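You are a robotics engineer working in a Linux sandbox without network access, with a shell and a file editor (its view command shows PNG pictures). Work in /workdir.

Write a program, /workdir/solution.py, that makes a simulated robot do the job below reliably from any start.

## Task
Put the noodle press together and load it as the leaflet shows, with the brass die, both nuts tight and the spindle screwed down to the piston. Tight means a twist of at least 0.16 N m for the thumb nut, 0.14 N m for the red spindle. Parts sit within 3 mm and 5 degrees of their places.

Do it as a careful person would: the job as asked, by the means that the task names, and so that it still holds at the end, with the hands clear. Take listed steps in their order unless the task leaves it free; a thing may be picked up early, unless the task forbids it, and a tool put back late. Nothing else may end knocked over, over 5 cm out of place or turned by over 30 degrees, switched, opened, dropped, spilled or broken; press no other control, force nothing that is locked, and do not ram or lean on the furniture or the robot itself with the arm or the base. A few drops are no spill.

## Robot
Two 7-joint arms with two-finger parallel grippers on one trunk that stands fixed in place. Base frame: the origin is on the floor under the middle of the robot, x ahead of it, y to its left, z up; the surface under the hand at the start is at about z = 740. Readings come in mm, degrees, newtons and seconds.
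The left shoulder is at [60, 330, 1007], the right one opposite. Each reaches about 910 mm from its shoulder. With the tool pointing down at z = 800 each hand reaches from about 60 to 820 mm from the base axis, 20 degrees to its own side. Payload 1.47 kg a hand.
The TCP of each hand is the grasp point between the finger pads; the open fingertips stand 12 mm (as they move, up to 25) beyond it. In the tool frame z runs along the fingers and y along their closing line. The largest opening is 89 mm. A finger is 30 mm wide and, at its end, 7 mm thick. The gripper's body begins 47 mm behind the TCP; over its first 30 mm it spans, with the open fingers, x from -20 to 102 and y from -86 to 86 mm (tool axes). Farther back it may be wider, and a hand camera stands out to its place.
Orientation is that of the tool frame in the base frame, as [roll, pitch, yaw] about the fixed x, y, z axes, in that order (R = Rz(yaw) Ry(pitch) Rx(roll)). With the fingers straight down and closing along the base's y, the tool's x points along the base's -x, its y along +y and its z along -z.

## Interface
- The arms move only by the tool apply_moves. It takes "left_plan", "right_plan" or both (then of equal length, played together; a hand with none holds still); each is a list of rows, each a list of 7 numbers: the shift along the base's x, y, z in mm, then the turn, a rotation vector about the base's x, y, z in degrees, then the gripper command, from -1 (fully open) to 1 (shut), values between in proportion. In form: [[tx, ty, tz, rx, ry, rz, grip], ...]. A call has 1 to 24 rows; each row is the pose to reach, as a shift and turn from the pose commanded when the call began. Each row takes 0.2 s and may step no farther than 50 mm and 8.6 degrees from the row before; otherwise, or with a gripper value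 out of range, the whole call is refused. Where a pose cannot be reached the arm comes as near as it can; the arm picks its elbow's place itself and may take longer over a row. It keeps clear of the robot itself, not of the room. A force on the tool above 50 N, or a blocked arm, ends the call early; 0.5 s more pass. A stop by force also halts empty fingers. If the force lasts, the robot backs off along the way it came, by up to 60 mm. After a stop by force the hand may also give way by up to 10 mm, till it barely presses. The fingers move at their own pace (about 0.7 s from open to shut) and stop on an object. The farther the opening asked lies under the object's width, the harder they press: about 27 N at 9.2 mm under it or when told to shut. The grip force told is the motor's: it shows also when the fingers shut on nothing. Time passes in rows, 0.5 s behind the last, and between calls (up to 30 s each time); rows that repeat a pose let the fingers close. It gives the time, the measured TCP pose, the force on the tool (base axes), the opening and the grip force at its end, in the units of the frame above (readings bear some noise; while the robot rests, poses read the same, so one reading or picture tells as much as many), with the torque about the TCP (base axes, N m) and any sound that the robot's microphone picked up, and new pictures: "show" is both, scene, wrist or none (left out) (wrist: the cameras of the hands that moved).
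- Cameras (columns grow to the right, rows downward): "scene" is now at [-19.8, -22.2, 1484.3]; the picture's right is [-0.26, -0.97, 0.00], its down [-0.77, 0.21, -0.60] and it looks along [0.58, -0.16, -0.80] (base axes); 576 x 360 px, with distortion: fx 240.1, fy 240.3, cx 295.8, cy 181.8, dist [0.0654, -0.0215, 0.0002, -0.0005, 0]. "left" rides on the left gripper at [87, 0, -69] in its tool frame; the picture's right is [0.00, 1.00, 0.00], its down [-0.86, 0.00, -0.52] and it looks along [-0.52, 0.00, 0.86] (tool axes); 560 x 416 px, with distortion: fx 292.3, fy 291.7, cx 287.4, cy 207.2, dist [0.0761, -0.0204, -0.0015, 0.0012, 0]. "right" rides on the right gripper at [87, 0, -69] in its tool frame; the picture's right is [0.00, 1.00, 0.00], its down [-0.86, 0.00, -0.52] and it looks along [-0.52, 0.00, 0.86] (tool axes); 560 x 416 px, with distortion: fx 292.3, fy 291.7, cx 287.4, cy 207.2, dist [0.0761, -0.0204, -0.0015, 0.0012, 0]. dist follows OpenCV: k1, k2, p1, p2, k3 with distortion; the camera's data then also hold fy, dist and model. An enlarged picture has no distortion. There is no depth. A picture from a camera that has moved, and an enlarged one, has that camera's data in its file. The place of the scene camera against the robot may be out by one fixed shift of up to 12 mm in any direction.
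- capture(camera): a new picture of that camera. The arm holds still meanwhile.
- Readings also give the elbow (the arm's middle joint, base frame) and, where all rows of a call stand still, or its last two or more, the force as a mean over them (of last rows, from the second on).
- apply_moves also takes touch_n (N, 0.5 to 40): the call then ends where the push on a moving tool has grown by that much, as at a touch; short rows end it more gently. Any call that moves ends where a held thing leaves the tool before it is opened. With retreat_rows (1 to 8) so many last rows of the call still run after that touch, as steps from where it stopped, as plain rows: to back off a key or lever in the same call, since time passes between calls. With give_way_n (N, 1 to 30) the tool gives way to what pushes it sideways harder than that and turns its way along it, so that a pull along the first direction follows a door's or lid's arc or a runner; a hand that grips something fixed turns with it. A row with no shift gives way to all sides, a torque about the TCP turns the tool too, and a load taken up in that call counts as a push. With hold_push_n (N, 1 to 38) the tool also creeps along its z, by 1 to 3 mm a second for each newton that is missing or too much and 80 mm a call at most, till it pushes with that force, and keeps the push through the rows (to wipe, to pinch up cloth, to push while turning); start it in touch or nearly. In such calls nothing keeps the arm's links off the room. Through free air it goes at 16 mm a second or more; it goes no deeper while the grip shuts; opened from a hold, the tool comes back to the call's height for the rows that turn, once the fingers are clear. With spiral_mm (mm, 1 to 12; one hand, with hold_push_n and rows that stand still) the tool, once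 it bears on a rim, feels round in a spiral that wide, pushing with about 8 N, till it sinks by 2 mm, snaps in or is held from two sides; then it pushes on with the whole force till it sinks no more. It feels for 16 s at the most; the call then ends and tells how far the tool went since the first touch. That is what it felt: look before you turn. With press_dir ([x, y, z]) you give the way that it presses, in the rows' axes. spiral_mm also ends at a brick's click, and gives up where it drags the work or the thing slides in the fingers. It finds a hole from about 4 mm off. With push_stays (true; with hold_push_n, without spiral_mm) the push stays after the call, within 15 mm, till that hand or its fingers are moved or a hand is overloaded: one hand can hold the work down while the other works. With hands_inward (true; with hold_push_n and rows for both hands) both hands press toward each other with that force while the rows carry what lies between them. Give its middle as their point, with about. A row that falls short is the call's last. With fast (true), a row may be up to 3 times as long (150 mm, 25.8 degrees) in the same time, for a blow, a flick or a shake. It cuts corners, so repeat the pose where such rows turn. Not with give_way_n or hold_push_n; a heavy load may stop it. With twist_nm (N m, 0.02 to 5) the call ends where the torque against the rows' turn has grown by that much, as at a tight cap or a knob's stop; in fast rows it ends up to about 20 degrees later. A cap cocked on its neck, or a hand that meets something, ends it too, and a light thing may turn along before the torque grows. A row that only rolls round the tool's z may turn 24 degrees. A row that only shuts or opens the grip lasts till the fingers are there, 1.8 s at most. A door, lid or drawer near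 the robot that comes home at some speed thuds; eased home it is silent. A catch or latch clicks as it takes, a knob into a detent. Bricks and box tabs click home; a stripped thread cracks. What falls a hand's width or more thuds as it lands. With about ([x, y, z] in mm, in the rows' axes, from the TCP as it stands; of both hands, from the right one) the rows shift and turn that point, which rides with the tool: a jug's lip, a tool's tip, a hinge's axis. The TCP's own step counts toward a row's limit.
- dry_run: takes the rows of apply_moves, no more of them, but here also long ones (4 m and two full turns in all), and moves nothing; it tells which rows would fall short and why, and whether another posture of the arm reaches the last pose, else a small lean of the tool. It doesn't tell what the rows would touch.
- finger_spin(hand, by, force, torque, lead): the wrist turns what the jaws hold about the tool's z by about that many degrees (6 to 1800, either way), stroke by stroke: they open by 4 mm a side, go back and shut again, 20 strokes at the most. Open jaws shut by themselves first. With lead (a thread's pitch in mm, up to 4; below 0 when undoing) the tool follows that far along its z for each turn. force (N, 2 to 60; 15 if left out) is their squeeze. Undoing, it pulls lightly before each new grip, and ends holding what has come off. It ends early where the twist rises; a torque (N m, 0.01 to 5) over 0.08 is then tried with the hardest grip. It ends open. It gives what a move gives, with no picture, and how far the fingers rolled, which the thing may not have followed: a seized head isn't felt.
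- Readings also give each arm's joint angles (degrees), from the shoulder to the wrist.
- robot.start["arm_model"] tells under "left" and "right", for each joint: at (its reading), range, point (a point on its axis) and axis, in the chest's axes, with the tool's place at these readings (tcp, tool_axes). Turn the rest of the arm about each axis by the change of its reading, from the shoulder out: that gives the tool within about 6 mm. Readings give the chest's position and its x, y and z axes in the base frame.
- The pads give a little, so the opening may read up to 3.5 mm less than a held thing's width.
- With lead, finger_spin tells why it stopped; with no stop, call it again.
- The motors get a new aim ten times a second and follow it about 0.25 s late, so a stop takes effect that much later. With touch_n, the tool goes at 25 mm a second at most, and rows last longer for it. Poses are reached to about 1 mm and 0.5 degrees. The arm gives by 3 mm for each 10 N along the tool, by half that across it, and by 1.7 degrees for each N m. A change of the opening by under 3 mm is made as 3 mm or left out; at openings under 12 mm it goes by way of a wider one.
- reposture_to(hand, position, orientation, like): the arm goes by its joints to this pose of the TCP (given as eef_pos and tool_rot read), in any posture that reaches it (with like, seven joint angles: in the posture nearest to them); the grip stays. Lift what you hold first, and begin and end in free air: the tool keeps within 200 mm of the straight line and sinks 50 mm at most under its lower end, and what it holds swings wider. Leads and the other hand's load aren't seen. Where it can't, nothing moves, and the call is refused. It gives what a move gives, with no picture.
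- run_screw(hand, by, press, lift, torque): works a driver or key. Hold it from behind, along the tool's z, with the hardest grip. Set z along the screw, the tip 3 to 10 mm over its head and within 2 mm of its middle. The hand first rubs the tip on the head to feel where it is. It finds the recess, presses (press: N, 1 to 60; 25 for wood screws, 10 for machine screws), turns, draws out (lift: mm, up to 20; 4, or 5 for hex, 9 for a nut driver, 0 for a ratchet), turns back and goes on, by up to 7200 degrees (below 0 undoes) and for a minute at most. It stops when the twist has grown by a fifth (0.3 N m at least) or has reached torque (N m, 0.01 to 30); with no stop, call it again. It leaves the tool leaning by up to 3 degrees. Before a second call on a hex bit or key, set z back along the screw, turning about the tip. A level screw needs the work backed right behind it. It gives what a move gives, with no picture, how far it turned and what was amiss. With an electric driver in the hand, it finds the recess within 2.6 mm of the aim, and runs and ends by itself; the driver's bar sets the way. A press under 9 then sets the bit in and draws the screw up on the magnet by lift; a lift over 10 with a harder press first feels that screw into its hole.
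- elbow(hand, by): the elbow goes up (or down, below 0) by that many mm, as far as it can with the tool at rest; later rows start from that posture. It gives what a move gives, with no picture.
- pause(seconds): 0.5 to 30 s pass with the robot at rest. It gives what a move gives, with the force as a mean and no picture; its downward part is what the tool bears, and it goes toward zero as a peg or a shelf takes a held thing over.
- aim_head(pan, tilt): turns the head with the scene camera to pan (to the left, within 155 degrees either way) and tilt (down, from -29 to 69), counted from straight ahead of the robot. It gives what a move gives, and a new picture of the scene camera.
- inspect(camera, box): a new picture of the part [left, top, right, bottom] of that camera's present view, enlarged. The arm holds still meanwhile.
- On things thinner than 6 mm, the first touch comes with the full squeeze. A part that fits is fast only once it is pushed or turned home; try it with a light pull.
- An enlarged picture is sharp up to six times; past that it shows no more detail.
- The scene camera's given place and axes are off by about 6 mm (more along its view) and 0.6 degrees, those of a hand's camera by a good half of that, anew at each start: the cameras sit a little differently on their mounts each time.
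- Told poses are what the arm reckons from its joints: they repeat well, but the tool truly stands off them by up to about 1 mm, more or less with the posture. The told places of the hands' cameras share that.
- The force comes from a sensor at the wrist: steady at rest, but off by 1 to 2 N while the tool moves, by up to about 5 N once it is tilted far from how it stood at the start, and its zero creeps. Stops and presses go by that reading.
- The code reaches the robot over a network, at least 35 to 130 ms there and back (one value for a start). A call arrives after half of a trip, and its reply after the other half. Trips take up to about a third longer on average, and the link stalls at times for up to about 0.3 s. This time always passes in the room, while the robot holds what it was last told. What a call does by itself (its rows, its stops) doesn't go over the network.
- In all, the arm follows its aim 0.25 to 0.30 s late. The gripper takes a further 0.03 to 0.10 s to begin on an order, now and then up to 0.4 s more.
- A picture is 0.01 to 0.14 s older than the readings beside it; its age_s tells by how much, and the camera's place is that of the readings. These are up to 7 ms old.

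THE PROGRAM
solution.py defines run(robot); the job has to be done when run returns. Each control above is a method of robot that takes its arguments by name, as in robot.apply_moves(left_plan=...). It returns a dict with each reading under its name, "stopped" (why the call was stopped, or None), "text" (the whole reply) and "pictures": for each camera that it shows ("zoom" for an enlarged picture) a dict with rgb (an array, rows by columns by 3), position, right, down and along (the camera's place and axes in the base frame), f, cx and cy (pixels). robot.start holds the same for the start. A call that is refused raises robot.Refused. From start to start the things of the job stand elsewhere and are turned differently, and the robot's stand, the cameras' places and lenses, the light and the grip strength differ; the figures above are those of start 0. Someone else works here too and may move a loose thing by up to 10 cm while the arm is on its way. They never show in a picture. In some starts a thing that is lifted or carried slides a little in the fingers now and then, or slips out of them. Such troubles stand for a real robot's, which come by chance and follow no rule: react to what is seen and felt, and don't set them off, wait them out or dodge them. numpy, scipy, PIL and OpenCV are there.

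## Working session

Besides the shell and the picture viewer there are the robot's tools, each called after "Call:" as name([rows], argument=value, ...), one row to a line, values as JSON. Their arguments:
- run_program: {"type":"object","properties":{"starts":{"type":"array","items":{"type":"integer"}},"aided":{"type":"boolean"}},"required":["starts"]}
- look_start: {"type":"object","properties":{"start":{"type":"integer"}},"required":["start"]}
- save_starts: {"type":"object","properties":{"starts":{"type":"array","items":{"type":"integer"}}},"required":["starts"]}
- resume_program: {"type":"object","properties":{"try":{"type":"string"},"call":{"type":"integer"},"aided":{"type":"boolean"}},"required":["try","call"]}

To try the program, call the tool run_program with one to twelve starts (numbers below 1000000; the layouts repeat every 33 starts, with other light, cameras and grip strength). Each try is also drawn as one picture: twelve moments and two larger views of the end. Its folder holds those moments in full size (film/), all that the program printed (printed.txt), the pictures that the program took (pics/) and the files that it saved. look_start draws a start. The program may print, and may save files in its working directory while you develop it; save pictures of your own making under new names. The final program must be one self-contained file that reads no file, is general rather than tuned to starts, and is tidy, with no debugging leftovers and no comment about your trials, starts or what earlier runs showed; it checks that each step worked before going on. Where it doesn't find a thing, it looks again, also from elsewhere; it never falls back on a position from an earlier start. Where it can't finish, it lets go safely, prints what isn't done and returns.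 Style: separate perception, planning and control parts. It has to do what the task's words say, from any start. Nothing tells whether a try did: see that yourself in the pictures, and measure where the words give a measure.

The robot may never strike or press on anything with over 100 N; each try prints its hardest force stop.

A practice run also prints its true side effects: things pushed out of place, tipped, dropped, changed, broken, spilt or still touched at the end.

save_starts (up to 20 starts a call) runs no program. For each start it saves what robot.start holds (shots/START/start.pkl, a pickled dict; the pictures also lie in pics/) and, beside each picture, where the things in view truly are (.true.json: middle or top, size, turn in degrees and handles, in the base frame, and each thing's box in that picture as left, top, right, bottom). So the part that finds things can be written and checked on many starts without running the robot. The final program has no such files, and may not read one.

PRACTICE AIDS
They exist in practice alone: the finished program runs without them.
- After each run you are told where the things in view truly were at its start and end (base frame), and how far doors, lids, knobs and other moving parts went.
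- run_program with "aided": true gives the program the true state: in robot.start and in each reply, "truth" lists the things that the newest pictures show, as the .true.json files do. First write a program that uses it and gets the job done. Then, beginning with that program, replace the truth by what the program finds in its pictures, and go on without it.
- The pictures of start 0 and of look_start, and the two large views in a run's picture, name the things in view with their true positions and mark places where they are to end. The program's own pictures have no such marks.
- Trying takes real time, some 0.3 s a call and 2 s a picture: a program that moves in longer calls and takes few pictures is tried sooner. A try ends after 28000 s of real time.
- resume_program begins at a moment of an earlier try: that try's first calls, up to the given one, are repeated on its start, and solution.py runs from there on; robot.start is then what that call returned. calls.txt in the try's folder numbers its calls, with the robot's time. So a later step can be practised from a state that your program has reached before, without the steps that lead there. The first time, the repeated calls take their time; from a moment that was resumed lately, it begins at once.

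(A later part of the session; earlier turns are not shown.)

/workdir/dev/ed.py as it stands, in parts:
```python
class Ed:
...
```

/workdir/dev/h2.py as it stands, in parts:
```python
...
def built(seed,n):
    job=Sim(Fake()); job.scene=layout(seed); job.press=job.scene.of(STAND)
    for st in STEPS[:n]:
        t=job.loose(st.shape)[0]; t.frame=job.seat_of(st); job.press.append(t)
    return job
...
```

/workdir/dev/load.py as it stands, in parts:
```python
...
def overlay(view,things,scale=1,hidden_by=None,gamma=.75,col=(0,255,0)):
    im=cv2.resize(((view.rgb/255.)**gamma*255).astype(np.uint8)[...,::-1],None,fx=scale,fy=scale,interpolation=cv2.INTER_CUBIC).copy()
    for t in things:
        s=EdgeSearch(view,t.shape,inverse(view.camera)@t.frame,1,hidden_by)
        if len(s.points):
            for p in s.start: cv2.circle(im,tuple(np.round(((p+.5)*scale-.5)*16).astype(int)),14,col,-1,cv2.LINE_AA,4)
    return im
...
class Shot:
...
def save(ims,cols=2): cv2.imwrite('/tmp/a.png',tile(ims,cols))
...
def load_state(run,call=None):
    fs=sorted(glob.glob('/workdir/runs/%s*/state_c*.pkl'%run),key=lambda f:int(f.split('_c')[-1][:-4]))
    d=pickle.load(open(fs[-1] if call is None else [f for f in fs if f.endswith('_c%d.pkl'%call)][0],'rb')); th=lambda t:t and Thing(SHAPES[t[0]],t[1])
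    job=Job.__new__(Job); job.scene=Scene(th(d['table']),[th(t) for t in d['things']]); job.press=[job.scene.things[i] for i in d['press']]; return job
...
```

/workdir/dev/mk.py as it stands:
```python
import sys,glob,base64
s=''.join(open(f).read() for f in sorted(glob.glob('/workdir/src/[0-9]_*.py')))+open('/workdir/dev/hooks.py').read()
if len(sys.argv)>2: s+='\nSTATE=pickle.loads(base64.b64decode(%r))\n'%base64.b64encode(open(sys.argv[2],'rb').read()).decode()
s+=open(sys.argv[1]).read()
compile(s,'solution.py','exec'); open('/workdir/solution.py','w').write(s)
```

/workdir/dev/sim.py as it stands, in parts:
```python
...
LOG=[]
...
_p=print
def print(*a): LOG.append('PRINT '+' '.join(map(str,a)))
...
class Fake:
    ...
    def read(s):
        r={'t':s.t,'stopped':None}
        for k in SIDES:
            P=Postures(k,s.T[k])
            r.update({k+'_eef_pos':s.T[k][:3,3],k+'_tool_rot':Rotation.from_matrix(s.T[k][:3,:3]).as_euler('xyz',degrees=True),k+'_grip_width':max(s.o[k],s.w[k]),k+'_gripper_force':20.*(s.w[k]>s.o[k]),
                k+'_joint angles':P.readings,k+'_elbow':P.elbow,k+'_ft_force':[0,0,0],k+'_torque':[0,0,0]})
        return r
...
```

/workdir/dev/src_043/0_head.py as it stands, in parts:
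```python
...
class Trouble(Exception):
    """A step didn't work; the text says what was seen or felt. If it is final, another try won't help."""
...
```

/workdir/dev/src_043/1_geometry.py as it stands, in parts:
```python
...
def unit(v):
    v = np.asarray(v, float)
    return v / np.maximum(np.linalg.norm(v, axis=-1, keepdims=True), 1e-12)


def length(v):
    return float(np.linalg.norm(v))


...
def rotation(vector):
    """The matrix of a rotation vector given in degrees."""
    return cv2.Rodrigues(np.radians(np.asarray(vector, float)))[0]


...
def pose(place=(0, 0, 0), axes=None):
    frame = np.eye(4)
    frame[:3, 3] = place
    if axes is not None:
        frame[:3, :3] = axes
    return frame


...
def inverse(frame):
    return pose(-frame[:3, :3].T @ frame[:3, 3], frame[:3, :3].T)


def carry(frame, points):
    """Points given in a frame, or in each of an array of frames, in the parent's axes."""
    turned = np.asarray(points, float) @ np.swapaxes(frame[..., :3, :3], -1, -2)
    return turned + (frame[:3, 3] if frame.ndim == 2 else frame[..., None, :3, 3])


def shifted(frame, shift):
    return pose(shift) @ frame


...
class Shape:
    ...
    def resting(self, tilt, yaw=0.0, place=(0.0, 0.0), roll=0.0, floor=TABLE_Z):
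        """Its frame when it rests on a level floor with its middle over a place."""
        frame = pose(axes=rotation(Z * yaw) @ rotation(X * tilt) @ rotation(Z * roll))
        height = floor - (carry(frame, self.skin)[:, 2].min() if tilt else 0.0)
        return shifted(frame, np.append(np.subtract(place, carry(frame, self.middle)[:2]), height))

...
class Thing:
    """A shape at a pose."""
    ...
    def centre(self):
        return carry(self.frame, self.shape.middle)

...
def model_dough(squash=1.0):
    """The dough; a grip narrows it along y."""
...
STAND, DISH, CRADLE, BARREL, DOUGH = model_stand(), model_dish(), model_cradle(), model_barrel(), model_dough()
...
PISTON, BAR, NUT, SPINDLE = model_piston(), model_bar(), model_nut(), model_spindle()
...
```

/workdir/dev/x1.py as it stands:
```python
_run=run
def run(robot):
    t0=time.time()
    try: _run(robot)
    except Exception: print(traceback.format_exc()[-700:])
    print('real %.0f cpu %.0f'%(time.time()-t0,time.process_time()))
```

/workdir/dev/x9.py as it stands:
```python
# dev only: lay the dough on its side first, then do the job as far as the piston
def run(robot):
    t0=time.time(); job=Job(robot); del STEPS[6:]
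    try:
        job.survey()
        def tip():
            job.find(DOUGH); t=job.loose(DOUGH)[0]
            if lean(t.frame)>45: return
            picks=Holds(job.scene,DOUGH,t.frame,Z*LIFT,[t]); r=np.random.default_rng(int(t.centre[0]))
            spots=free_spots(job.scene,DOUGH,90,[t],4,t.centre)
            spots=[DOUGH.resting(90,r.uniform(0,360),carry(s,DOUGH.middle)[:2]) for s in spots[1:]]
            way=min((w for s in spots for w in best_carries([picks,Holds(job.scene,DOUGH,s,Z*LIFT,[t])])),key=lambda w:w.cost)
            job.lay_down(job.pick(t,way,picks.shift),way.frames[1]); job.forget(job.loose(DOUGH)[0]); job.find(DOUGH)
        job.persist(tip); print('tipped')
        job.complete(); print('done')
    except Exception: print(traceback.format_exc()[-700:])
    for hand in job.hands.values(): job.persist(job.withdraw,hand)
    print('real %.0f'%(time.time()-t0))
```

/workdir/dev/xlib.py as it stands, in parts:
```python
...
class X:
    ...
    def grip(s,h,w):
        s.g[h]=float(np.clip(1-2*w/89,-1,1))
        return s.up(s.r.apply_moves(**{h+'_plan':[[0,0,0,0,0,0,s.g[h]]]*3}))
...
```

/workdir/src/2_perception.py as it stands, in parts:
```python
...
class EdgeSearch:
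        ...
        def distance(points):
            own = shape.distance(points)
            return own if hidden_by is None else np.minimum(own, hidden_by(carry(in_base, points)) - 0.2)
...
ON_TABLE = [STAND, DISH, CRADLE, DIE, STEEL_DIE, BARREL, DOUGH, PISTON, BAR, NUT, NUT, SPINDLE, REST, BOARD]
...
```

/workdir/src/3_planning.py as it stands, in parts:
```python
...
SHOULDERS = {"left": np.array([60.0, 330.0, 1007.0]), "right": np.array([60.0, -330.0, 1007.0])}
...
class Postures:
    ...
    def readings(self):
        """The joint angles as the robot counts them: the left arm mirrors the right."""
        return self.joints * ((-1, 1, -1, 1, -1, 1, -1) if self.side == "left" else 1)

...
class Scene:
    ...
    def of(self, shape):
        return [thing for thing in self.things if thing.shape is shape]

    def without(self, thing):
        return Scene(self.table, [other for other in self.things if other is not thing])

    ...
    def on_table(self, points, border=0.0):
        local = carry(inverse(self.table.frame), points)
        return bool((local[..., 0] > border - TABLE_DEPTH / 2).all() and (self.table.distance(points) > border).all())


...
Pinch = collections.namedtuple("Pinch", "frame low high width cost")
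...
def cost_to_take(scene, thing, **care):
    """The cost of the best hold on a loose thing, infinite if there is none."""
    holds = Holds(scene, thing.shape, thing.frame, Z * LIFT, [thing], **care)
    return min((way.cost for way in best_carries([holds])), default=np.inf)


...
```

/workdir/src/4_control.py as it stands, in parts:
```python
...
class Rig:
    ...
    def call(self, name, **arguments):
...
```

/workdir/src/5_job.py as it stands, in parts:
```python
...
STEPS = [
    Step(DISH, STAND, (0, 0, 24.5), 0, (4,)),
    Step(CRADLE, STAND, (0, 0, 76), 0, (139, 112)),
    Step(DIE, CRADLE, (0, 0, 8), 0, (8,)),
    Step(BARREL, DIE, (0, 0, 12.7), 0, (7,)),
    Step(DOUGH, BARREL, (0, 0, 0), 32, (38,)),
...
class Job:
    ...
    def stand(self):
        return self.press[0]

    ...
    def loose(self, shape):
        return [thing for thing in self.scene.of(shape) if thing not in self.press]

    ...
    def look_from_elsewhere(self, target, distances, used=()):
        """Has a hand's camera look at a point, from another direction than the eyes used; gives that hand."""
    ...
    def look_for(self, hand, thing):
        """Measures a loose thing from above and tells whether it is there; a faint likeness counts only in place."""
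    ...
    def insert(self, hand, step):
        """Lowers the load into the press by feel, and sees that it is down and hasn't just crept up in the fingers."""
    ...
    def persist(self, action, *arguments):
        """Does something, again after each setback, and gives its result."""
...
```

Call:
run_program(starts=[106,109,3,12,45,56], aided=true)

```text
start 106: the program ran to its end; ended at 455 s after 229 calls; force stops 0; side effects: none; picture: runs/045_start106/film.png
truly, at the start (base frame, mm): noodle press stand middle [534.0, 280.0, 847.0], turned -69.0 degrees; noodle dish middle [351.0, 393.0, 759.0], turned -7.0 degrees; wooden cradle middle [513.0, 577.0, 748.0], turned 137.0 degrees; brass die middle [322.0, 515.0, 750.0], turned -59.0 degrees; steel barrel middle [662.0, 309.0, 775.0], turned 25.0 degrees; rice dough middle [629.0, -154.0, 766.0], turned 108.0 degrees; piston middle [375.0, 242.0, 757.0], turned -52.0 degrees; cross bar middle [557.0, 98.0, 749.0], turned 24.0 degrees; thumb nut middle [441.0, 29.0, 748.0], turned 14.0 degrees; thumb nut middle [721.0, 139.0, 748.0], turned -67.0 degrees; red spindle middle [701.0, -132.0, 756.0], turned 92.0 degrees; dough board middle [526.0, -106.0, 742.0], turned -75.0 degrees; spindle rest middle [696.0, -47.0, 755.0], turned -75.0 degrees; slotted steel die middle [333.0, 618.0, 750.0], turned -75.0 degrees
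truly, at the end (base frame, mm): noodle press stand middle [534.0, 280.0, 847.0], turned -69.0 degrees; noodle dish middle [534.0, 280.0, 783.0], turned -31.0 degrees; wooden cradle middle [534.0, 280.0, 824.0], turned 111.0 degrees; brass die middle [533.0, 281.0, 834.0], turned -106.0 degrees; steel barrel middle [534.0, 281.0, 872.0], turned 7.0 degrees; rice dough middle [659.0, -145.0, 758.0], turned -1.0 degrees; piston middle [375.0, 242.0, 757.0], turned -52.0 degrees; cross bar middle [557.0, 98.0, 749.0], turned 24.0 degrees; thumb nut middle [441.0, 29.0, 748.0], turned 14.0 degrees; thumb nut middle [721.0, 139.0, 748.0], turned -67.0 degrees; red spindle middle [736.0, -115.0, 756.0], turned 24.0 degrees
setback: the dough isn't seen in the left hand
tipped
setback: no hand can bring the dough to its place
setback: no hand can bring the dough to its place
setback: no hand can bring the dough to its place
setback: no hand can bring the dough to its place
setback: no hand can bring the dough to its place
setback: no hand can bring the dough to its place
setback: no hand can bring the dough to its place
setback: no hand can bring the dough to its place
setback: no hand can bring the dough to its place
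setback: no hand can bring the dough to its place
setback: no hand can bring the dough to its place
setback: no hand can bring the dough to its place
setback: no hand can bring the dough to its place
setback: no hand can bring the dough to its place
setback: no hand can bring the dough to its place
setback: no hand can bring the dough to its place
 last):
  File "solution.py", line 2908, in run
    job.complete(); print('done')
    ~~~~~~~~~~~~^^
  File "solution.py", line 2810, in complete
    self.persist(action, step)
    ~~~~~~~~~~~~^^^^^^^^^^^^^^
  File "solution.py", line 2800, in persist
    result = action(*arguments)
  File "solution.py", line 2770, in install
    self.put(self.fetch(step), step)
             ~~~~~~~~~~^^^^^^
  File "solution.py", line 2510, in fetch
    thing, plan, lift = self.choose(step)
                        ~~~~~~~~~~~^^^^^^
  File "solution.py", line 2539, in choose
    raise Trouble(f"no hand can bring the {step.shape.name} to its place")
<run_path>.Trouble: no hand can bring the dough to its place

real 648

start 109: the program ran to its end; ended at 475 s after 268 calls; force stops 0; side effects: none; picture: runs/045_start109/film.png
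truly, at the start (base frame, mm): noodle press stand middle [672.0, 42.0, 847.0], turned -79.0 degrees; noodle dish middle [498.0, 27.0, 759.0], turned 60.0 degrees; wooden cradle middle [723.0, 346.0, 748.0], turned -80.0 degrees; brass die middle [584.0, 281.0, 750.0], turned 1.0 degrees; steel barrel middle [493.0, -193.0, 775.0], turned 2.0 degrees; rice dough middle [700.0, -469.0, 766.0], turned -19.0 degrees; piston middle [535.0, -472.0, 757.0], turned -82.0 degrees; cross bar middle [639.0, -231.0, 749.0], turned 28.0 degrees; thumb nut middle [510.0, -111.0, 748.0], turned 165.0 degrees; thumb nut middle [837.0, -316.0, 748.0], turned -10.0 degrees; red spindle middle [604.0, -343.0, 756.0], turned 111.0 degrees; dough board middle [527.0, -389.0, 742.0], turned -94.0 degrees; spindle rest middle [707.0, -387.0, 755.0], turned -94.0 degrees; slotted steel die middle [576.0, 359.0, 750.0], turned -94.0 degrees
truly, at the end (base frame, mm): noodle press stand middle [672.0, 42.0, 847.0], turned -79.0 degrees; noodle dish middle [672.0, 42.0, 783.0], turned 26.0 degrees; wooden cradle middle [672.0, 41.0, 824.0], turned -79.0 degrees; brass die middle [673.0, 41.0, 834.0], turned 47.0 degrees; steel barrel middle [672.0, 41.0, 872.0], turned 17.0 degrees; piston middle [673.0, 42.0, 907.0], turned 44.0 degrees; cross bar middle [639.0, -231.0, 749.0], turned 28.0 degrees; thumb nut middle [510.0, -111.0, 748.0], turned 165.0 degrees; thumb nut middle [837.0, -316.0, 748.0], turned -10.0 degrees; red spindle middle [604.0, -343.0, 756.0], turned 111.0 degrees
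tipped
setback: the dough slipped in the left hand
done
real 641

start 3: the program ran to its end; ended at 452 s after 258 calls; force stops 0; side effects: none; picture: runs/045_start3/film.png
truly, at the start (base frame, mm): noodle press stand middle [599.0, -52.0, 847.0], turned -11.0 degrees; noodle dish middle [474.0, 117.0, 759.0], turned -22.0 degrees; wooden cradle middle [638.0, 249.0, 748.0], turned 87.0 degrees; brass die middle [466.0, 255.0, 750.0], turned -114.0 degrees; steel barrel middle [383.0, -497.0, 775.0], turned -174.0 degrees; rice dough middle [752.0, -225.0, 766.0], turned 140.0 degrees; piston middle [576.0, -499.0, 757.0], turned -47.0 degrees; cross bar middle [443.0, -228.0, 749.0], turned -127.0 degrees; thumb nut middle [485.0, -524.0, 748.0], turned 89.0 degrees; thumb nut middle [422.0, -6.0, 748.0], turned -10.0 degrees; red spindle middle [617.0, -200.0, 756.0], turned -162.0 degrees; dough board middle [447.0, -390.0, 742.0], turned -94.0 degrees; spindle rest middle [628.0, -388.0, 755.0], turned -94.0 degrees; noodle press leaflet middle [886.0, 56.0, 873.0], turned -93.0 degrees; slotted steel die middle [497.0, 359.0, 750.0], turned -94.0 degrees
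truly, at the end (base frame, mm): noodle press stand middle [599.0, -52.0, 847.0], turned -11.0 degrees; noodle dish middle [600.0, -51.0, 783.0], turned 10.0 degrees; wooden cradle middle [599.0, -51.0, 824.0], turned 169.0 degrees; brass die middle [600.0, -52.0, 834.0], turned -151.0 degrees; steel barrel middle [599.0, -52.0, 872.0], turned 173.0 degrees; rice dough middle [598.0, -49.0, 863.0], turned 42.0 degrees; piston middle [599.0, -51.0, 907.0], turned -3.0 degrees; cross bar middle [443.0, -228.0, 749.0], turned -127.0 degrees; thumb nut middle [485.0, -524.0, 748.0], turned 89.0 degrees; thumb nut middle [422.0, -6.0, 748.0], turned -10.0 degrees; red spindle middle [617.0, -200.0, 756.0], turned -162.0 degrees
tipped
done
real 625

start 12: the program ran to its end; ended at 440 s after 255 calls; force stops 0; side effects: none; picture: runs/045_start12/film.png
truly, at the start (base frame, mm): noodle press stand middle [679.0, 29.0, 847.0], turned -9.0 degrees; noodle dish middle [511.0, 214.0, 759.0], turned -16.0 degrees; wooden cradle middle [704.0, 352.0, 748.0], turned 93.0 degrees; brass die middle [758.0, 148.0, 750.0], turned 128.0 degrees; steel barrel middle [507.0, -33.0, 775.0], turned -171.0 degrees; rice dough middle [595.0, -389.0, 766.0], turned -150.0 degrees; piston middle [741.0, -270.0, 757.0], turned -180.0 degrees; cross bar middle [807.0, -172.0, 749.0], turned 8.0 degrees; thumb nut middle [613.0, -168.0, 748.0], turned 43.0 degrees; thumb nut middle [472.0, -263.0, 748.0], turned -132.0 degrees; red spindle middle [557.0, -142.0, 756.0], turned -65.0 degrees; slotted steel die middle [596.0, 363.0, 750.0], turned -97.0 degrees; dough board middle [513.0, -383.0, 742.0], turned -97.0 degrees; spindle rest middle [694.0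, -389.0, 755.0], turned -97.0 degrees
truly, at the end (base frame, mm): noodle press stand middle [679.0, 29.0, 847.0], turned -9.0 degrees; noodle dish middle [680.0, 28.0, 783.0], turned 5.0 degrees; wooden cradle middle [679.0, 30.0, 824.0], turned -9.0 degrees; brass die middle [679.0, 29.0, 834.0], turned 89.0 degrees; steel barrel middle [679.0, 30.0, 872.0], turned 120.0 degrees; piston middle [680.0, 30.0, 907.0], turned -178.0 degrees; cross bar middle [807.0, -172.0, 749.0], turned 8.0 degrees; thumb nut middle [613.0, -168.0, 748.0], turned 43.0 degrees; thumb nut middle [472.0, -263.0, 748.0], turned -132.0 degrees; red spindle middle [557.0, -142.0, 756.0], turned -65.0 degrees
tipped
setback: the fingers didn't close on the barrel
setback: the barrel lies differently than seen before
done
real 590

start 45: the program ran to its end; ended at 410 s after 235 calls; force stops 0; side effects: none; picture: runs/045_start45/film.png
truly, at the start (base frame, mm): noodle press stand middle [679.0, 29.0, 847.0], turned -9.0 degrees; noodle dish middle [511.0, 214.0, 759.0], turned -16.0 degrees; wooden cradle middle [704.0, 352.0, 748.0], turned 93.0 degrees; brass die middle [758.0, 148.0, 750.0], turned 128.0 degrees; steel barrel middle [507.0, -33.0, 775.0], turned -171.0 degrees; rice dough middle [595.0, -389.0, 766.0], turned -150.0 degrees; piston middle [741.0, -270.0, 757.0], turned -180.0 degrees; cross bar middle [807.0, -173.0, 749.0], turned 8.0 degrees; thumb nut middle [613.0, -169.0, 748.0], turned 43.0 degrees; thumb nut middle [472.0, -264.0, 748.0], turned -132.0 degrees; red spindle middle [557.0, -142.0, 756.0], turned -65.0 degrees; slotted steel die middle [596.0, 363.0, 750.0], turned -97.0 degrees; dough board middle [513.0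, -383.0, 742.0], turned -97.0 degrees
truly, at the end (base frame, mm): noodle press stand middle [679.0, 29.0, 847.0], turned -9.0 degrees; noodle dish middle [679.0, 29.0, 783.0], turned 6.0 degrees; wooden cradle middle [680.0, 29.0, 824.0], turned -9.0 degrees; brass die middle [680.0, 28.0, 834.0], turned 84.0 degrees; steel barrel middle [679.0, 29.0, 872.0], turned 135.0 degrees; rice dough middle [679.0, 27.0, 863.0], turned 136.0 degrees; piston middle [678.0, 28.0, 907.0], turned -179.0 degrees; cross bar middle [807.0, -173.0, 749.0], turned 8.0 degrees; thumb nut middle [613.0, -169.0, 748.0], turned 43.0 degrees; thumb nut middle [472.0, -264.0, 748.0], turned -132.0 degrees; red spindle middle [557.0, -142.0, 756.0], turned -65.0 degrees
tipped
done
real 564

start 56: the program ran to its end; ended at 77 s after 38 calls; force stops 0; side effects: none; picture: runs/045_start56/film.png
truly, at the start (base frame, mm): noodle press stand middle [585.0, 157.0, 847.0], turned -74.0 degrees; noodle dish middle [437.0, 333.0, 759.0], turned -74.0 degrees; wooden cradle middle [582.0, 455.0, 748.0], turned -85.0 degrees; brass die middle [447.0, 197.0, 750.0], turned -26.0 degrees; steel barrel middle [451.0, 82.0, 775.0], turned 24.0 degrees; rice dough middle [741.0, 119.0, 766.0], turned -168.0 degrees; piston middle [549.0, -356.0, 757.0], turned 122.0 degrees; cross bar middle [632.0, -152.0, 749.0], turned 108.0 degrees; thumb nut middle [735.0, -240.0, 748.0], turned -43.0 degrees; thumb nut middle [791.0, 167.0, 748.0], turned 8.0 degrees; red spindle middle [850.0, -262.0, 756.0], turned -57.0 degrees; slotted steel die middle [404.0, 514.0, 750.0], turned -79.0 degrees; dough board middle [548.0, -222.0, 742.0], turned -79.0 degrees
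truly, at the end (base frame, mm): noodle press stand middle [585.0, 157.0, 847.0], turned -74.0 degrees; noodle dish middle [437.0, 333.0, 759.0], turned -74.0 degrees; wooden cradle middle [582.0, 455.0, 748.0], turned -85.0 degrees; brass die middle [447.0, 197.0, 750.0], turned -26.0 degrees; steel barrel middle [451.0, 82.0, 775.0], turned 24.0 degrees; rice dough middle [741.0, 119.0, 766.0], turned -168.0 degrees; piston middle [549.0, -356.0, 757.0], turned 122.0 degrees; cross bar middle [632.0, -152.0, 749.0], turned 108.0 degrees; thumb nut middle [735.0, -240.0, 748.0], turned -43.0 degrees; thumb nut middle [791.0, 167.0, 748.0], turned 8.0 degrees; red spindle middle [850.0, -262.0, 756.0], turned -57.0 degrees
Traceback (most recent call last):
  File "solution.py", line 2907, in run
    job.persist(tip); print('tipped')
    ~~~~~~~~~~~^^^^^
  File "solution.py", line 2800, in persist
    result = action(*arguments)
  File "solution.py", line 2905, in tip
    way=min((w for s in spots for w in best_carries([picks,Holds(job.scene,DOUGH,s,Z*LIFT,[t])])),key=lambda w:w.cost)
ValueError: min() iterable argument is empty

real 132
```

```bash
cd /workdir; grep -v " J " runs/045_start106/log.txt | cut -c1-190 | sed -n '16,52p'; echo ...; grep -v " J " runs/045_start106/log.txt | cut -c1-190 | grep -n -A14 "== step 4" | head -40; echo; echo 109; grep -v " J " runs/045_start109/log.txt | cut -c1-170 | awk '/== step 4/{p=1} /== step 5/{p=0} p'
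```

```text
[38 78s]    found barrel [661.79 309.7  774.2 ] 0 0.52 1.81 0.81
[38 78s]    found cross bar [558.32  98.04 748.04] 0 0.59 1.74 0.61
[38 78s]    found thumb nut [720.74 139.62 748.13] 0 0.49 1.67 0.73
[38 78s]    found spindle [ 696.66 -131.45  758.11] 72 0.46 1.33 0.40
[38 78s] == step 0
[42 108s] look dough (([-3.93,  0.28,  0.02]), 0.89, 2.18, 0.55, 0.0)
[42 108s]       err [-0.23  0.87 -0.17]
[47 116s] closed dough 34.30 3.1 push [-0.51 -0.5   2.6 ]
[53 122s]       err [-1.06  0.98 -0.02]
[53 122s] load [-0.08 -0.47 -0.59] [-0.42  0.21 -0.23] 0.89 depth 13.00
[56 128s] STOP reposture_to stopped (left hand): the held thing left the tool; the commanded pose is now the measured one
[59 132s]       err [-38.52 -15.35  44.64]
[59 132s] load [-2.36  0.04 -1.9 ] [0.03 2.58 0.02] 0.23 depth 15.00
[59 132s] PRINT setback: the dough isn't seen in the left hand
[59 132s] == step 0
[63 137s] lost dough at [ 620.04 -160.03  799.49]
[71 150s]    suspect [ 658.19 -142.95  755.25] 0.68 1.69 (90, 0.73, 1.71, 0.11)
[74 158s] look dough (([ 0.09, -0.7 , -0.74]), 0.79, 1.98, 0.62, 89.8)
[74 158s]       err [-0.16 -0.81 -0.36]
[74 158s] PRINT tipped
[74 158s] == step 0
[74 158s] == step 0
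[74 158s] == step 0
[74 158s] == step 0
[74 158s] == step 0
[74 158s] forward dough {} []
[74 158s] forward dough {'spacing': 5} []
[74 158s] forward dough {'spacing': 5, 'slack': 0.7} []
[74 158s] == step 0
[74 158s] == step 0
[74 158s] plans dish [('Carry', (2.4), 'left', (0, 0, 0))]
[77 176s] look dish (([2.07, 1.46, 0.47]), 0.83, 2.14, 0.45, 0.0)
[77 176s]       err [0.73 0.37 0.17]
[82 184s] closed dish 6.70 27.5 push [-0.1  0.2  0. ]
[84 185s]       err [ 0.22  0.79 -0.25]
[84 185s] load [ 1.22 -1.12  0.27] [-0.34 -0.99 -0.11] 0.78 depth 14.00
[87 195s]       err [ 0.84  0.56 -0.53]
...
129:[182 331s] == step 4
130-[182 331s] PRINT setback: no hand can bring the dough to its place
131:[182 331s] == step 4
132-[186 344s]    suspect [ 658.93 -145.96  758.07] 0.70 1.86 (90, 0.72, 1.92, 0.77)
133-[186 344s] PRINT setback: no hand can bring the dough to its place
134:[186 344s] == step 4
135-[189 351s]    suspect [ 659.12 -145.55  757.83] 0.70 1.81 (90, 0.7, 1.89, 0.76)
136-[189 351s] PRINT setback: no hand can bring the dough to its place
137:[189 351s] == step 4
138-[192 359s]    suspect [ 658.93 -145.71  757.78] 0.71 1.86 (90, 0.71, 1.89, 0.76)
139-[192 359s] PRINT setback: no hand can bring the dough to its place
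140:[192 359s] == step 4
141-[195 366s]    suspect [ 658.65 -145.78  757.95] 0.70 1.85 (90, 0.71, 1.9, 0.78)
142-[195 366s] PRINT setback: no hand can bring the dough to its place
143:[195 366s] == step 4
144-[198 373s]    suspect [ 658.63 -145.73  757.98] 0.70 1.86 (90, 0.71, 1.89, 0.76)
145-[198 373s] PRINT setback: no hand can bring the dough to its place
146:[198 373s] == step 4
147-[201 381s]    suspect [ 659.1  -145.59  757.99] 0.72 1.86 (90, 0.72, 1.9, 0.78)
148-[201 381s] PRINT setback: no hand can bring the dough to its place
149:[201 381s] == step 4
150-[204 388s]    suspect [ 659.12 -145.86  758.04] 0.72 1.89 (90, 0.71, 1.89, 0.77)
151-[204 388s] PRINT setback: no hand can bring the dough to its place
152:[204 388s] == step 4
153-[207 395s]    suspect [ 658.7  -145.72  758.05] 0.71 1.86 (90, 0.71, 1.9, 0.77)
154-[207 395s] PRINT setback: no hand can bring the dough to its place
155:[207 395s] == step 4
156-[210 403s]    suspect [ 659.18 -145.98  758.04] 0.72 1.89 (90, 0.71, 1.9, 0.77)
157-[210 403s] PRINT setback: no hand can bring the dough to its place
158:[210 403s] == step 4
159-[213 410s]    suspect [ 658.7  -145.56  757.78] 0.72 1.81 (90, 0.71, 1.88, 0.75)
160-[213 410s] PRINT setback: no hand can bring the dough to its place
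161:[213 410s] == step 4
162-[216 417s]    suspect [ 658.99 -145.82  757.96] 0.71 1.88 (90, 0.71, 1.91, 0.78)
163-[216 417s] PRINT setback: no hand can bring the dough to its place
164:[216 417s] == step 4
165-[219 424s]    suspect [ 659.03 -145.7   758.04] 0.70 1.87 (90, 0.71, 1.89, 0.77)
166-[219 424s] PRINT setback: no hand can bring the dough to its place
167:[219 424s] == step 4
168-[222 432s]    suspect [ 659.08 -145.72  758.03] 0.72 1.87 (90, 0.7, 1.9, 0.77)

109
[164 295s] == step 4
[164 295s] plans dough [('Relay', (23.0), 'right', (1, -45, 180))]
[170 313s] look dough (([ 0.47,  0.81, -0.4 ]), 0.78, 1.82, 0.42, 90.0)
[170 313s]       err [0.66 0.75 0.84]
[175 320s] closed dough 34.50 3.1 push [ 0.2 -0.3  0.4]
[181 326s]       err [0.79 0.3  0.55]
[181 326s] load [0.08 0.83 0.43] [ 0.02 -1.65  0.04] 0.68 depth 14.00
[185 334s]       err [ 0.2   0.1  -0.19]
[185 334s] load [-0.28  0.21  0.14] [-0.01  0.73  0.06] 0.86 depth 14.00
[189 341s] plans dough [('Carry', (4.7), 'left', (0, 10, 180))]
[193 353s] look dough (([-0.95,  0.51,  0.16]), 0.89, 2.12, 0.41, 0.0)
[193 353s]       err [-0.95  0.51  0.06]
[198 360s] closed dough 33.90 3.7 push [ 0.6 -0.2  1.4]
[204 366s]       err [-0.35  1.03 -0.95]
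[204 366s] load [-0.35  0.23 -0.06] [-0.12 -0.12 -0.03] 0.80 depth 11.00
[205 369s] STOP apply_moves stopped in row 9 (left hand): the held thing left the tool; the commanded pose is now the measured one
[205 369s] PRINT setback: the dough slipped in the left hand
[205 369s] == step 4
[209 373s] lost dough at [ 498.67 -189.45  968.25]
[216 385s]    suspect [ 501.35 -191.05  766.86] 0.55 1.54 (0, 0.8, 2.03, 0.31)
[216 385s] plans dough [('Carry', (4.7), 'left', (0, -10, 0))]
[220 396s] look dough (([-0.14, -0.09,  0.15]), 0.89, 2.2, 0.43, 0.0)
[220 396s]       err [-1.09 -0.21  0.08]
[225 404s] closed dough 33.90 3.9 push [ 0.2 -0.2  1. ]
[231 410s]       err [-0.11  0.15 -0.38]
[231 410s] load [0.37 0.33 0.02] [-0.05 -0.04 -0.01] 0.80 depth 11.00
[234 419s]       err [-0.85  0.8  -0.73]
[234 419s] load [ 0.12 -0.34 -0.2 ] [ 0.02  0.12 -0.06] 0.85 depth 11.00
[235 419s] press [-0.21  0.07  0.26] 0.14 0.54
[239 428s] lower left -1.39
[240 428s]       err [-0.75  0.11 -0.01]
[240 428s] load [ 0.34 -0.14  0.08] [ 0.03  0.2  -0.03] 0.78 depth 11.00
[240 428s] inserted -1.42
[243 432s] press [-0.14 -0.01 -0.32] -0.05 0.58
[244 432s] placed dough [-1.88  1.26  0.16] 0.29 0.95
[244 432s]       err [-1.1   0.76 -0.75]
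```

```bash
cd /workdir; cat > dev/h5.py <<'EOF'
"""any part fallen on its way to the press: which plan exists, and what blocks"""
exec(open('/workdir/dev/h2.py').read().split("if __name__=='__main__':\n  for k")[0])
def lying(k):
    r=np.random.default_rng(k); n=[2,3,4,4,5,7,8,9,0,6][k%10]; st=STEPS[n]; job=built(int(r.integers(20)),n); t=job.loose(st.shape)[0]; sc=job.scene
    while True:
        u=r.uniform(0,1); p=t.centre[:2]*u+job.stand.centre[:2]*(1-u)+r.normal(0,45,2); tilt=r.choice(st.shape.tilts)
        f=st.shape.resting(tilt,r.uniform(0,360),p); m=Thing(st.shape,f)
        if min(min(o.distance(m.skin).min(),m.distance(o.skin).min()) for o in sc.things if o is not t)>0.5 and sc.on_table(m.skin,5): t.frame=f; return job,t,st,tilt
if __name__=='__main__':
  for k in (range(int(sys.argv[1]),int(sys.argv[2])) if sys.argv[1].isdigit() else eval(sys.argv[1])):
    job,t,st,tilt=lying(k); LOG.clear(); at=carry(inverse(job.stand.frame),t.centre)[:2].round(); c=t.centre[:2].round(); t0=time.time()
    if np.isfinite(cost_to_take(job.scene,t)) : _p(k,t.shape.name,'easy',flush=True); continue
    near=[(o.shape.name,round(o.distance(t.skin).min())) for o in job.scene.things if o is not t and o.distance(t.skin).min()<25]
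    MOST_SETBACKS=2
    try: job.persist(job.install,st); res='ok'
    except Trouble as e: res='FAIL %s'%e
    _p(k,t.shape.name,tilt,c,at,res[:30],near,'drag' if any('drags' in l for l in LOG) else '','%.0fs'%(time.time()-t0),flush=True)
EOF
export OMP_NUM_THREADS=1; (timeout 560 python3 dev/h5.py 0 250 > /tmp/a1.txt 2>&1 &  timeout 560 python3 dev/h5.py 250 500 > /tmp/a2.txt 2>&1; wait); cat /tmp/a1.txt /tmp/a2.txt | grep -c easy;  cat /tmp/a1.txt /tmp/a2.txt | grep -v easy | cut -c1-170
```

```text
490
16 thumb nut 180 [790. -66.] [128.  95.] ok []  17s
19 cross bar 90 [ 804. -235.] [ 235. -230.] ok [] drag 10s
46 thumb nut 180 [ 841. -259.] [328. 108.] ok []  14s
225 thumb nut 180 [604.  14.] [132. -11.] ok [('stand', 7)]  3s
286 thumb nut 180 [ 843. -199.] [-286.  108.] ok []  10s
296 thumb nut 90 [750. -50.] [ 46. 121.] ok []  36s
345 thumb nut 180 [561. 157.] [-27.  77.] ok [('stand', 2)]  2s
355 thumb nut 0 [875.  27.] [-126. -193.] FAIL no hand can bring the thu [] drag 72s
385 thumb nut 0 [661.  -6.] [ 79. -77.] ok [('stand', 2)]  4s
396 thumb nut 180 [613. -39.] [-54. -78.] ok [('stand', 3)]  21s
```

```bash
cd /workdir; cat > /tmp/t.py <<'EOF'
exec(open('/workdir/dev/load.py').read())
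job=load_state('045_start106'); job.tries=collections.Counter(); d=job.scene.of(DOUGH)
s=Shot('045_start106',int(sorted(glob.glob('/workdir/runs/045_start106/v*.pkl'))[-1].split('/v')[-1][:3]))
t=d[0] if d else s.shown[0]
print(t.centre,[(o.shape.name,o.centre.round(),round(o.distance(t.skin).min()),round(t.distance(o.skin).min())) for o in job.scene.things if o.distance(t.skin).min()<70])
sp=job.scene.of(SPINDLE)[0]
print(cost_to_take(job.scene,t),cost_to_take(job.scene.without(sp),t))
save([overlay(s.view,[t,sp])],1)
EOF
python3 /tmp/t.py
```

```text
[ 659.32 -145.88  757.76] [('dough board', array([ 527., -106.,  742.]), 68, 68), ('spindle rest', array([698., -46., 755.]), 39, 38), ('spindle', array([ 697., -131.,  758.]), -2, -2)]
inf 4.931803755576645
```

View /tmp/a.png

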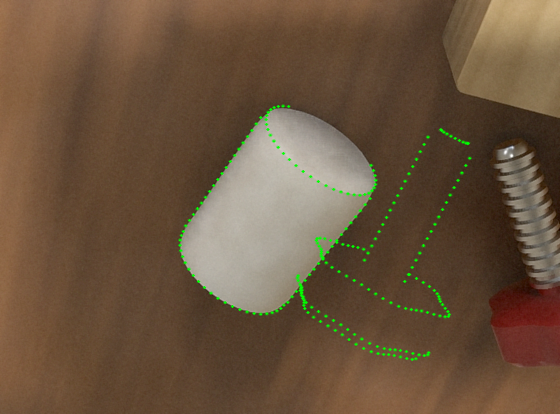

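```bash
cd /workdir; cat > /tmp/e.py <<'EOF'
import sys; sys.path.insert(0,'/workdir/dev')
from ed import Ed
with Ed('src/3_planning.py') as e:
    e.r("Pinch(pose(), 20, 33, 39.4, 3)],","""Pinch(pose(), 20, 33, 39.4, 3),
                   Pinch(pose((0, 0, 26.5), rotation(X * 90)), -8, 8, 53, 3)],""")
    e.r("live &= np.array([[grip.family[0] == 1] for grip in self.grips])","live &= np.array([[grip.family[0] > 0] for grip in self.grips])")
with Ed('src/5_job.py') as e:
    e.r("model_dough(hand.opening / 39.4)","model_dough(min(hand.opening / 39.4, 1.0))")
    e.r('''            if found or count > 0 and enough:
                self.scene.things += [seen] if found else []
                self.last_seen = None
                return
        raise Trouble(f"the {shape.name} is nowhere to be seen", final=True)
''','''            if found or count > 0 and enough:
                self.last_seen = None
                if found:
                    self.take_note(seen)
                return
        raise Trouble(f"the {shape.name} is nowhere to be seen", final=True)

    def take_note(self, thing):
        """Adds a thing that has turned up to the scene, and measures its neighbours anew, which it may have nudged."""
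        neighbours = [other for shape in set(ON_TABLE) for other in self.loose(shape)
                      if other.distance(thing.skin).min() < 15]
        self.scene.things.append(thing)
        for other in neighbours:
            hand = self.look_from_elsewhere(other.centre, (220, 290, 380))
            if hand:
                self.look_for(hand, other)
''')
with Ed('src/4_control.py') as e:
    e.r('''        stop = self.rig.call("apply_moves", **{f"{self.side}_plan": plan}, **guards)["stopped"]
        if stop and "left the tool" in stop and self.load is not None:
            raise Trouble(f"the {self.load.shape.name} slipped in the {self.side} hand")
        if stop''','''        stop = self.rig.call("apply_moves", **{f"{self.side}_plan": plan}, **guards)["stopped"]
        self.heed_slip(stop)
        if stop''')
    e.r('''    def follow(self, tools''','''    def heed_slip(self, stop):
        if stop and "left the tool" in stop and self.load is not None:
            raise Trouble(f"the {self.load.shape.name} slipped in the {self.side} hand")

    def follow(self, tools''')
    e.r('''                self.rig.call("reposture_to", **aim)

    def set_opening''','''                self.rig.call("reposture_to", **aim)
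        self.heed_slip(self.rig.readings["stopped"])

    def set_opening''')
EOF
python3 /tmp/e.py; sed -i 's/for shape in set(ON_TABLE) for other in self.loose(shape)/for shape in dict.fromkeys(ON_TABLE) for other in self.loose(shape)/' src/5_job.py
cat > dev/h6.py <<'EOF'
"""any part fallen and rolled until it touches something"""
exec(open('/workdir/dev/h5.py').read().split("if __name__=='__main__':\n  for k in (")[0])
for k in (range(int(sys.argv[1]),int(sys.argv[2])) if sys.argv[1].isdigit() else eval(sys.argv[1])):
    job,t,st,tilt=lying(k); sc=job.scene; r=np.random.default_rng(k)
    gap=lambda m:min(min(o.distance(m.skin).min(),m.distance(o.skin).min()) for o in sc.things if o is not t and length(o.centre-m.centre)<o.shape.radius+m.shape.radius+60) if any(length(o.centre-m.centre)<o.shape.radius+m.shape.radius+60 for o in sc.things if o is not t) else 50
    d=np.cross(t.frame[:3,2],Z); d=unit(d) if length(d)>.5 else rotation(Z*r.uniform(0,360))@X
    for _ in range(60):
        g=gap(t)
        if g<1: break
        t.frame=shifted(t.frame,d*min(max(g-.5,.5),20))
    if g>=1 or not sc.on_table(t.skin,5) or min(length(t.centre-s) for s in SHOULDERS.values())>860: continue
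    LOG.clear(); at=carry(inverse(job.stand.frame),t.centre)[:2].round(); c=t.centre[:2].round(); t0=time.time()
    if np.isfinite(cost_to_take(job.scene,t)) : _p(k,t.shape.name,'easy',flush=True); continue
    near=[(o.shape.name,round(o.distance(t.skin).min())) for o in job.scene.things if o is not t and o.distance(t.skin).min()<25]
    MOST_SETBACKS=1
    try: job.persist(job.install,st); res='ok'
    except Trouble as e: res='FAIL %s'%e
    _p(k,t.shape.name,tilt,c,at,res[:14],near,'drag' if any('drags' in l for l in LOG) else '','%.0fs'%(time.time()-t0),flush=True)
EOF
export OMP_NUM_THREADS=1; (timeout 560 python3 dev/h6.py 0 250 > /tmp/a1.txt 2>&1 &  timeout 560 python3 dev/h6.py 250 500 > /tmp/a2.txt 2>&1; wait); cat /tmp/a1.txt /tmp/a2.txt | grep -c easy;  cat /tmp/a1.txt /tmp/a2.txt | grep -v easy | cut -c1-170
```

```text
295
36 thumb nut 0 [724. 377.] [-22. 212.] ok [('leaflet', -1)]  4s
45 thumb nut 0 [654. -48.] [ 37. -76.] ok [('stand', 1)]  4s
85 thumb nut 180 [794. -28.] [-74. 213.] ok [('leaflet', 1)]  1s
120 brass die 0 [813.   4.] [-173.  -63.] ok [('leaflet', -1)] drag 31s
135 thumb nut 90 [740. -10.] [-161.  -57.] ok [('spindle', 1)] drag 52s
136 thumb nut 0 [724. 307.] [-129.  192.] ok [('leaflet', -1)]  4s
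175 thumb nut 180 [ 660. -119.] [13. 75.] ok [('stand', 0)]  2s
206 thumb nut 90 [767. -49.] [107.  76.] ok [('stand', 1)] drag 30s
316 thumb nut 180 [424. -84.] [-71. -76.] ok [('stand', 1)]  30s
326 thumb nut 0 [ 658. -219.] [ 84. 173.] ok [('leaflet', -1)]  8s
330 brass die 180 [848. 255.] [-176.  213.] ok [('leaflet', 1)]  11s
365 thumb nut 90 [556.  22.] [-29. -73.] ok [('stand', 1)]  2s
370 brass die 180 [811. -19.] [-181.  -42.] ok [('leaflet', 1)]  15s
376 thumb nut 180 [627. 249.] [62. 76.] ok [('stand', 1)]  16s
385 thumb nut 0 [660.  -4.] [ 81. -76.] ok [('stand', 1)]  4s
396 thumb nut 180 [610. -37.] [-57. -76.] ok [('stand', 1)]  35s
425 thumb nut 180 [680. -95.] [-42. 171.] ok [('leaflet', 1)]  2s
449 cross bar 0 [748. -90.] [246. 126.] ok [('thumb nut', 1), ('spindle rest', 9)] drag 7s
455 thumb nut 180 [659. -93.] [-13.  75.] ok [('stand', 0)]  1s
456 thumb nut 180 [636. 226.] [87. 76.] ok [('stand', 1)]  16s
465 thumb nut 90 [700. 215.] [-14. -73.] ok [('stand', 1), ('leaflet', 19)]  6s
466 thumb nut 0 [823.  47.] [ 24. 149.] FAIL no hand c [('leaflet', -1)] drag 33s
476 thumb nut 90 [748. 133.] [343. 134.] ok [('leaflet', -1)]  19s
485 thumb nut 180 [653. -58.] [ 27. -75.] ok [('stand', 0)]  1s
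486 thumb nut 90 [741. 295.] [ 60. 198.] ok [('leaflet', -1)] drag 45s
```

```bash
cd /workdir; export OMP_NUM_THREADS=1; python3 dev/final.py | tail -5; cp solution.py dev/sol_046.py; rm -rf dev/src_046; cp -r src dev/src_046; timeout 400 python3 dev/sim.py 0 3 | cut -c1-150; python3 dev/mk.py dev/x1.py
```

```text
undefined set()
2802 lines, longest 120 over 120: 0 over 140: 0
0 ok cpu 19 t 251 wind 0 over 0 {} 
1 ok cpu 12 t 263 wind 0 over 0 {} 
2 ok cpu 17 t 272 wind 0 over 0 {} 
```

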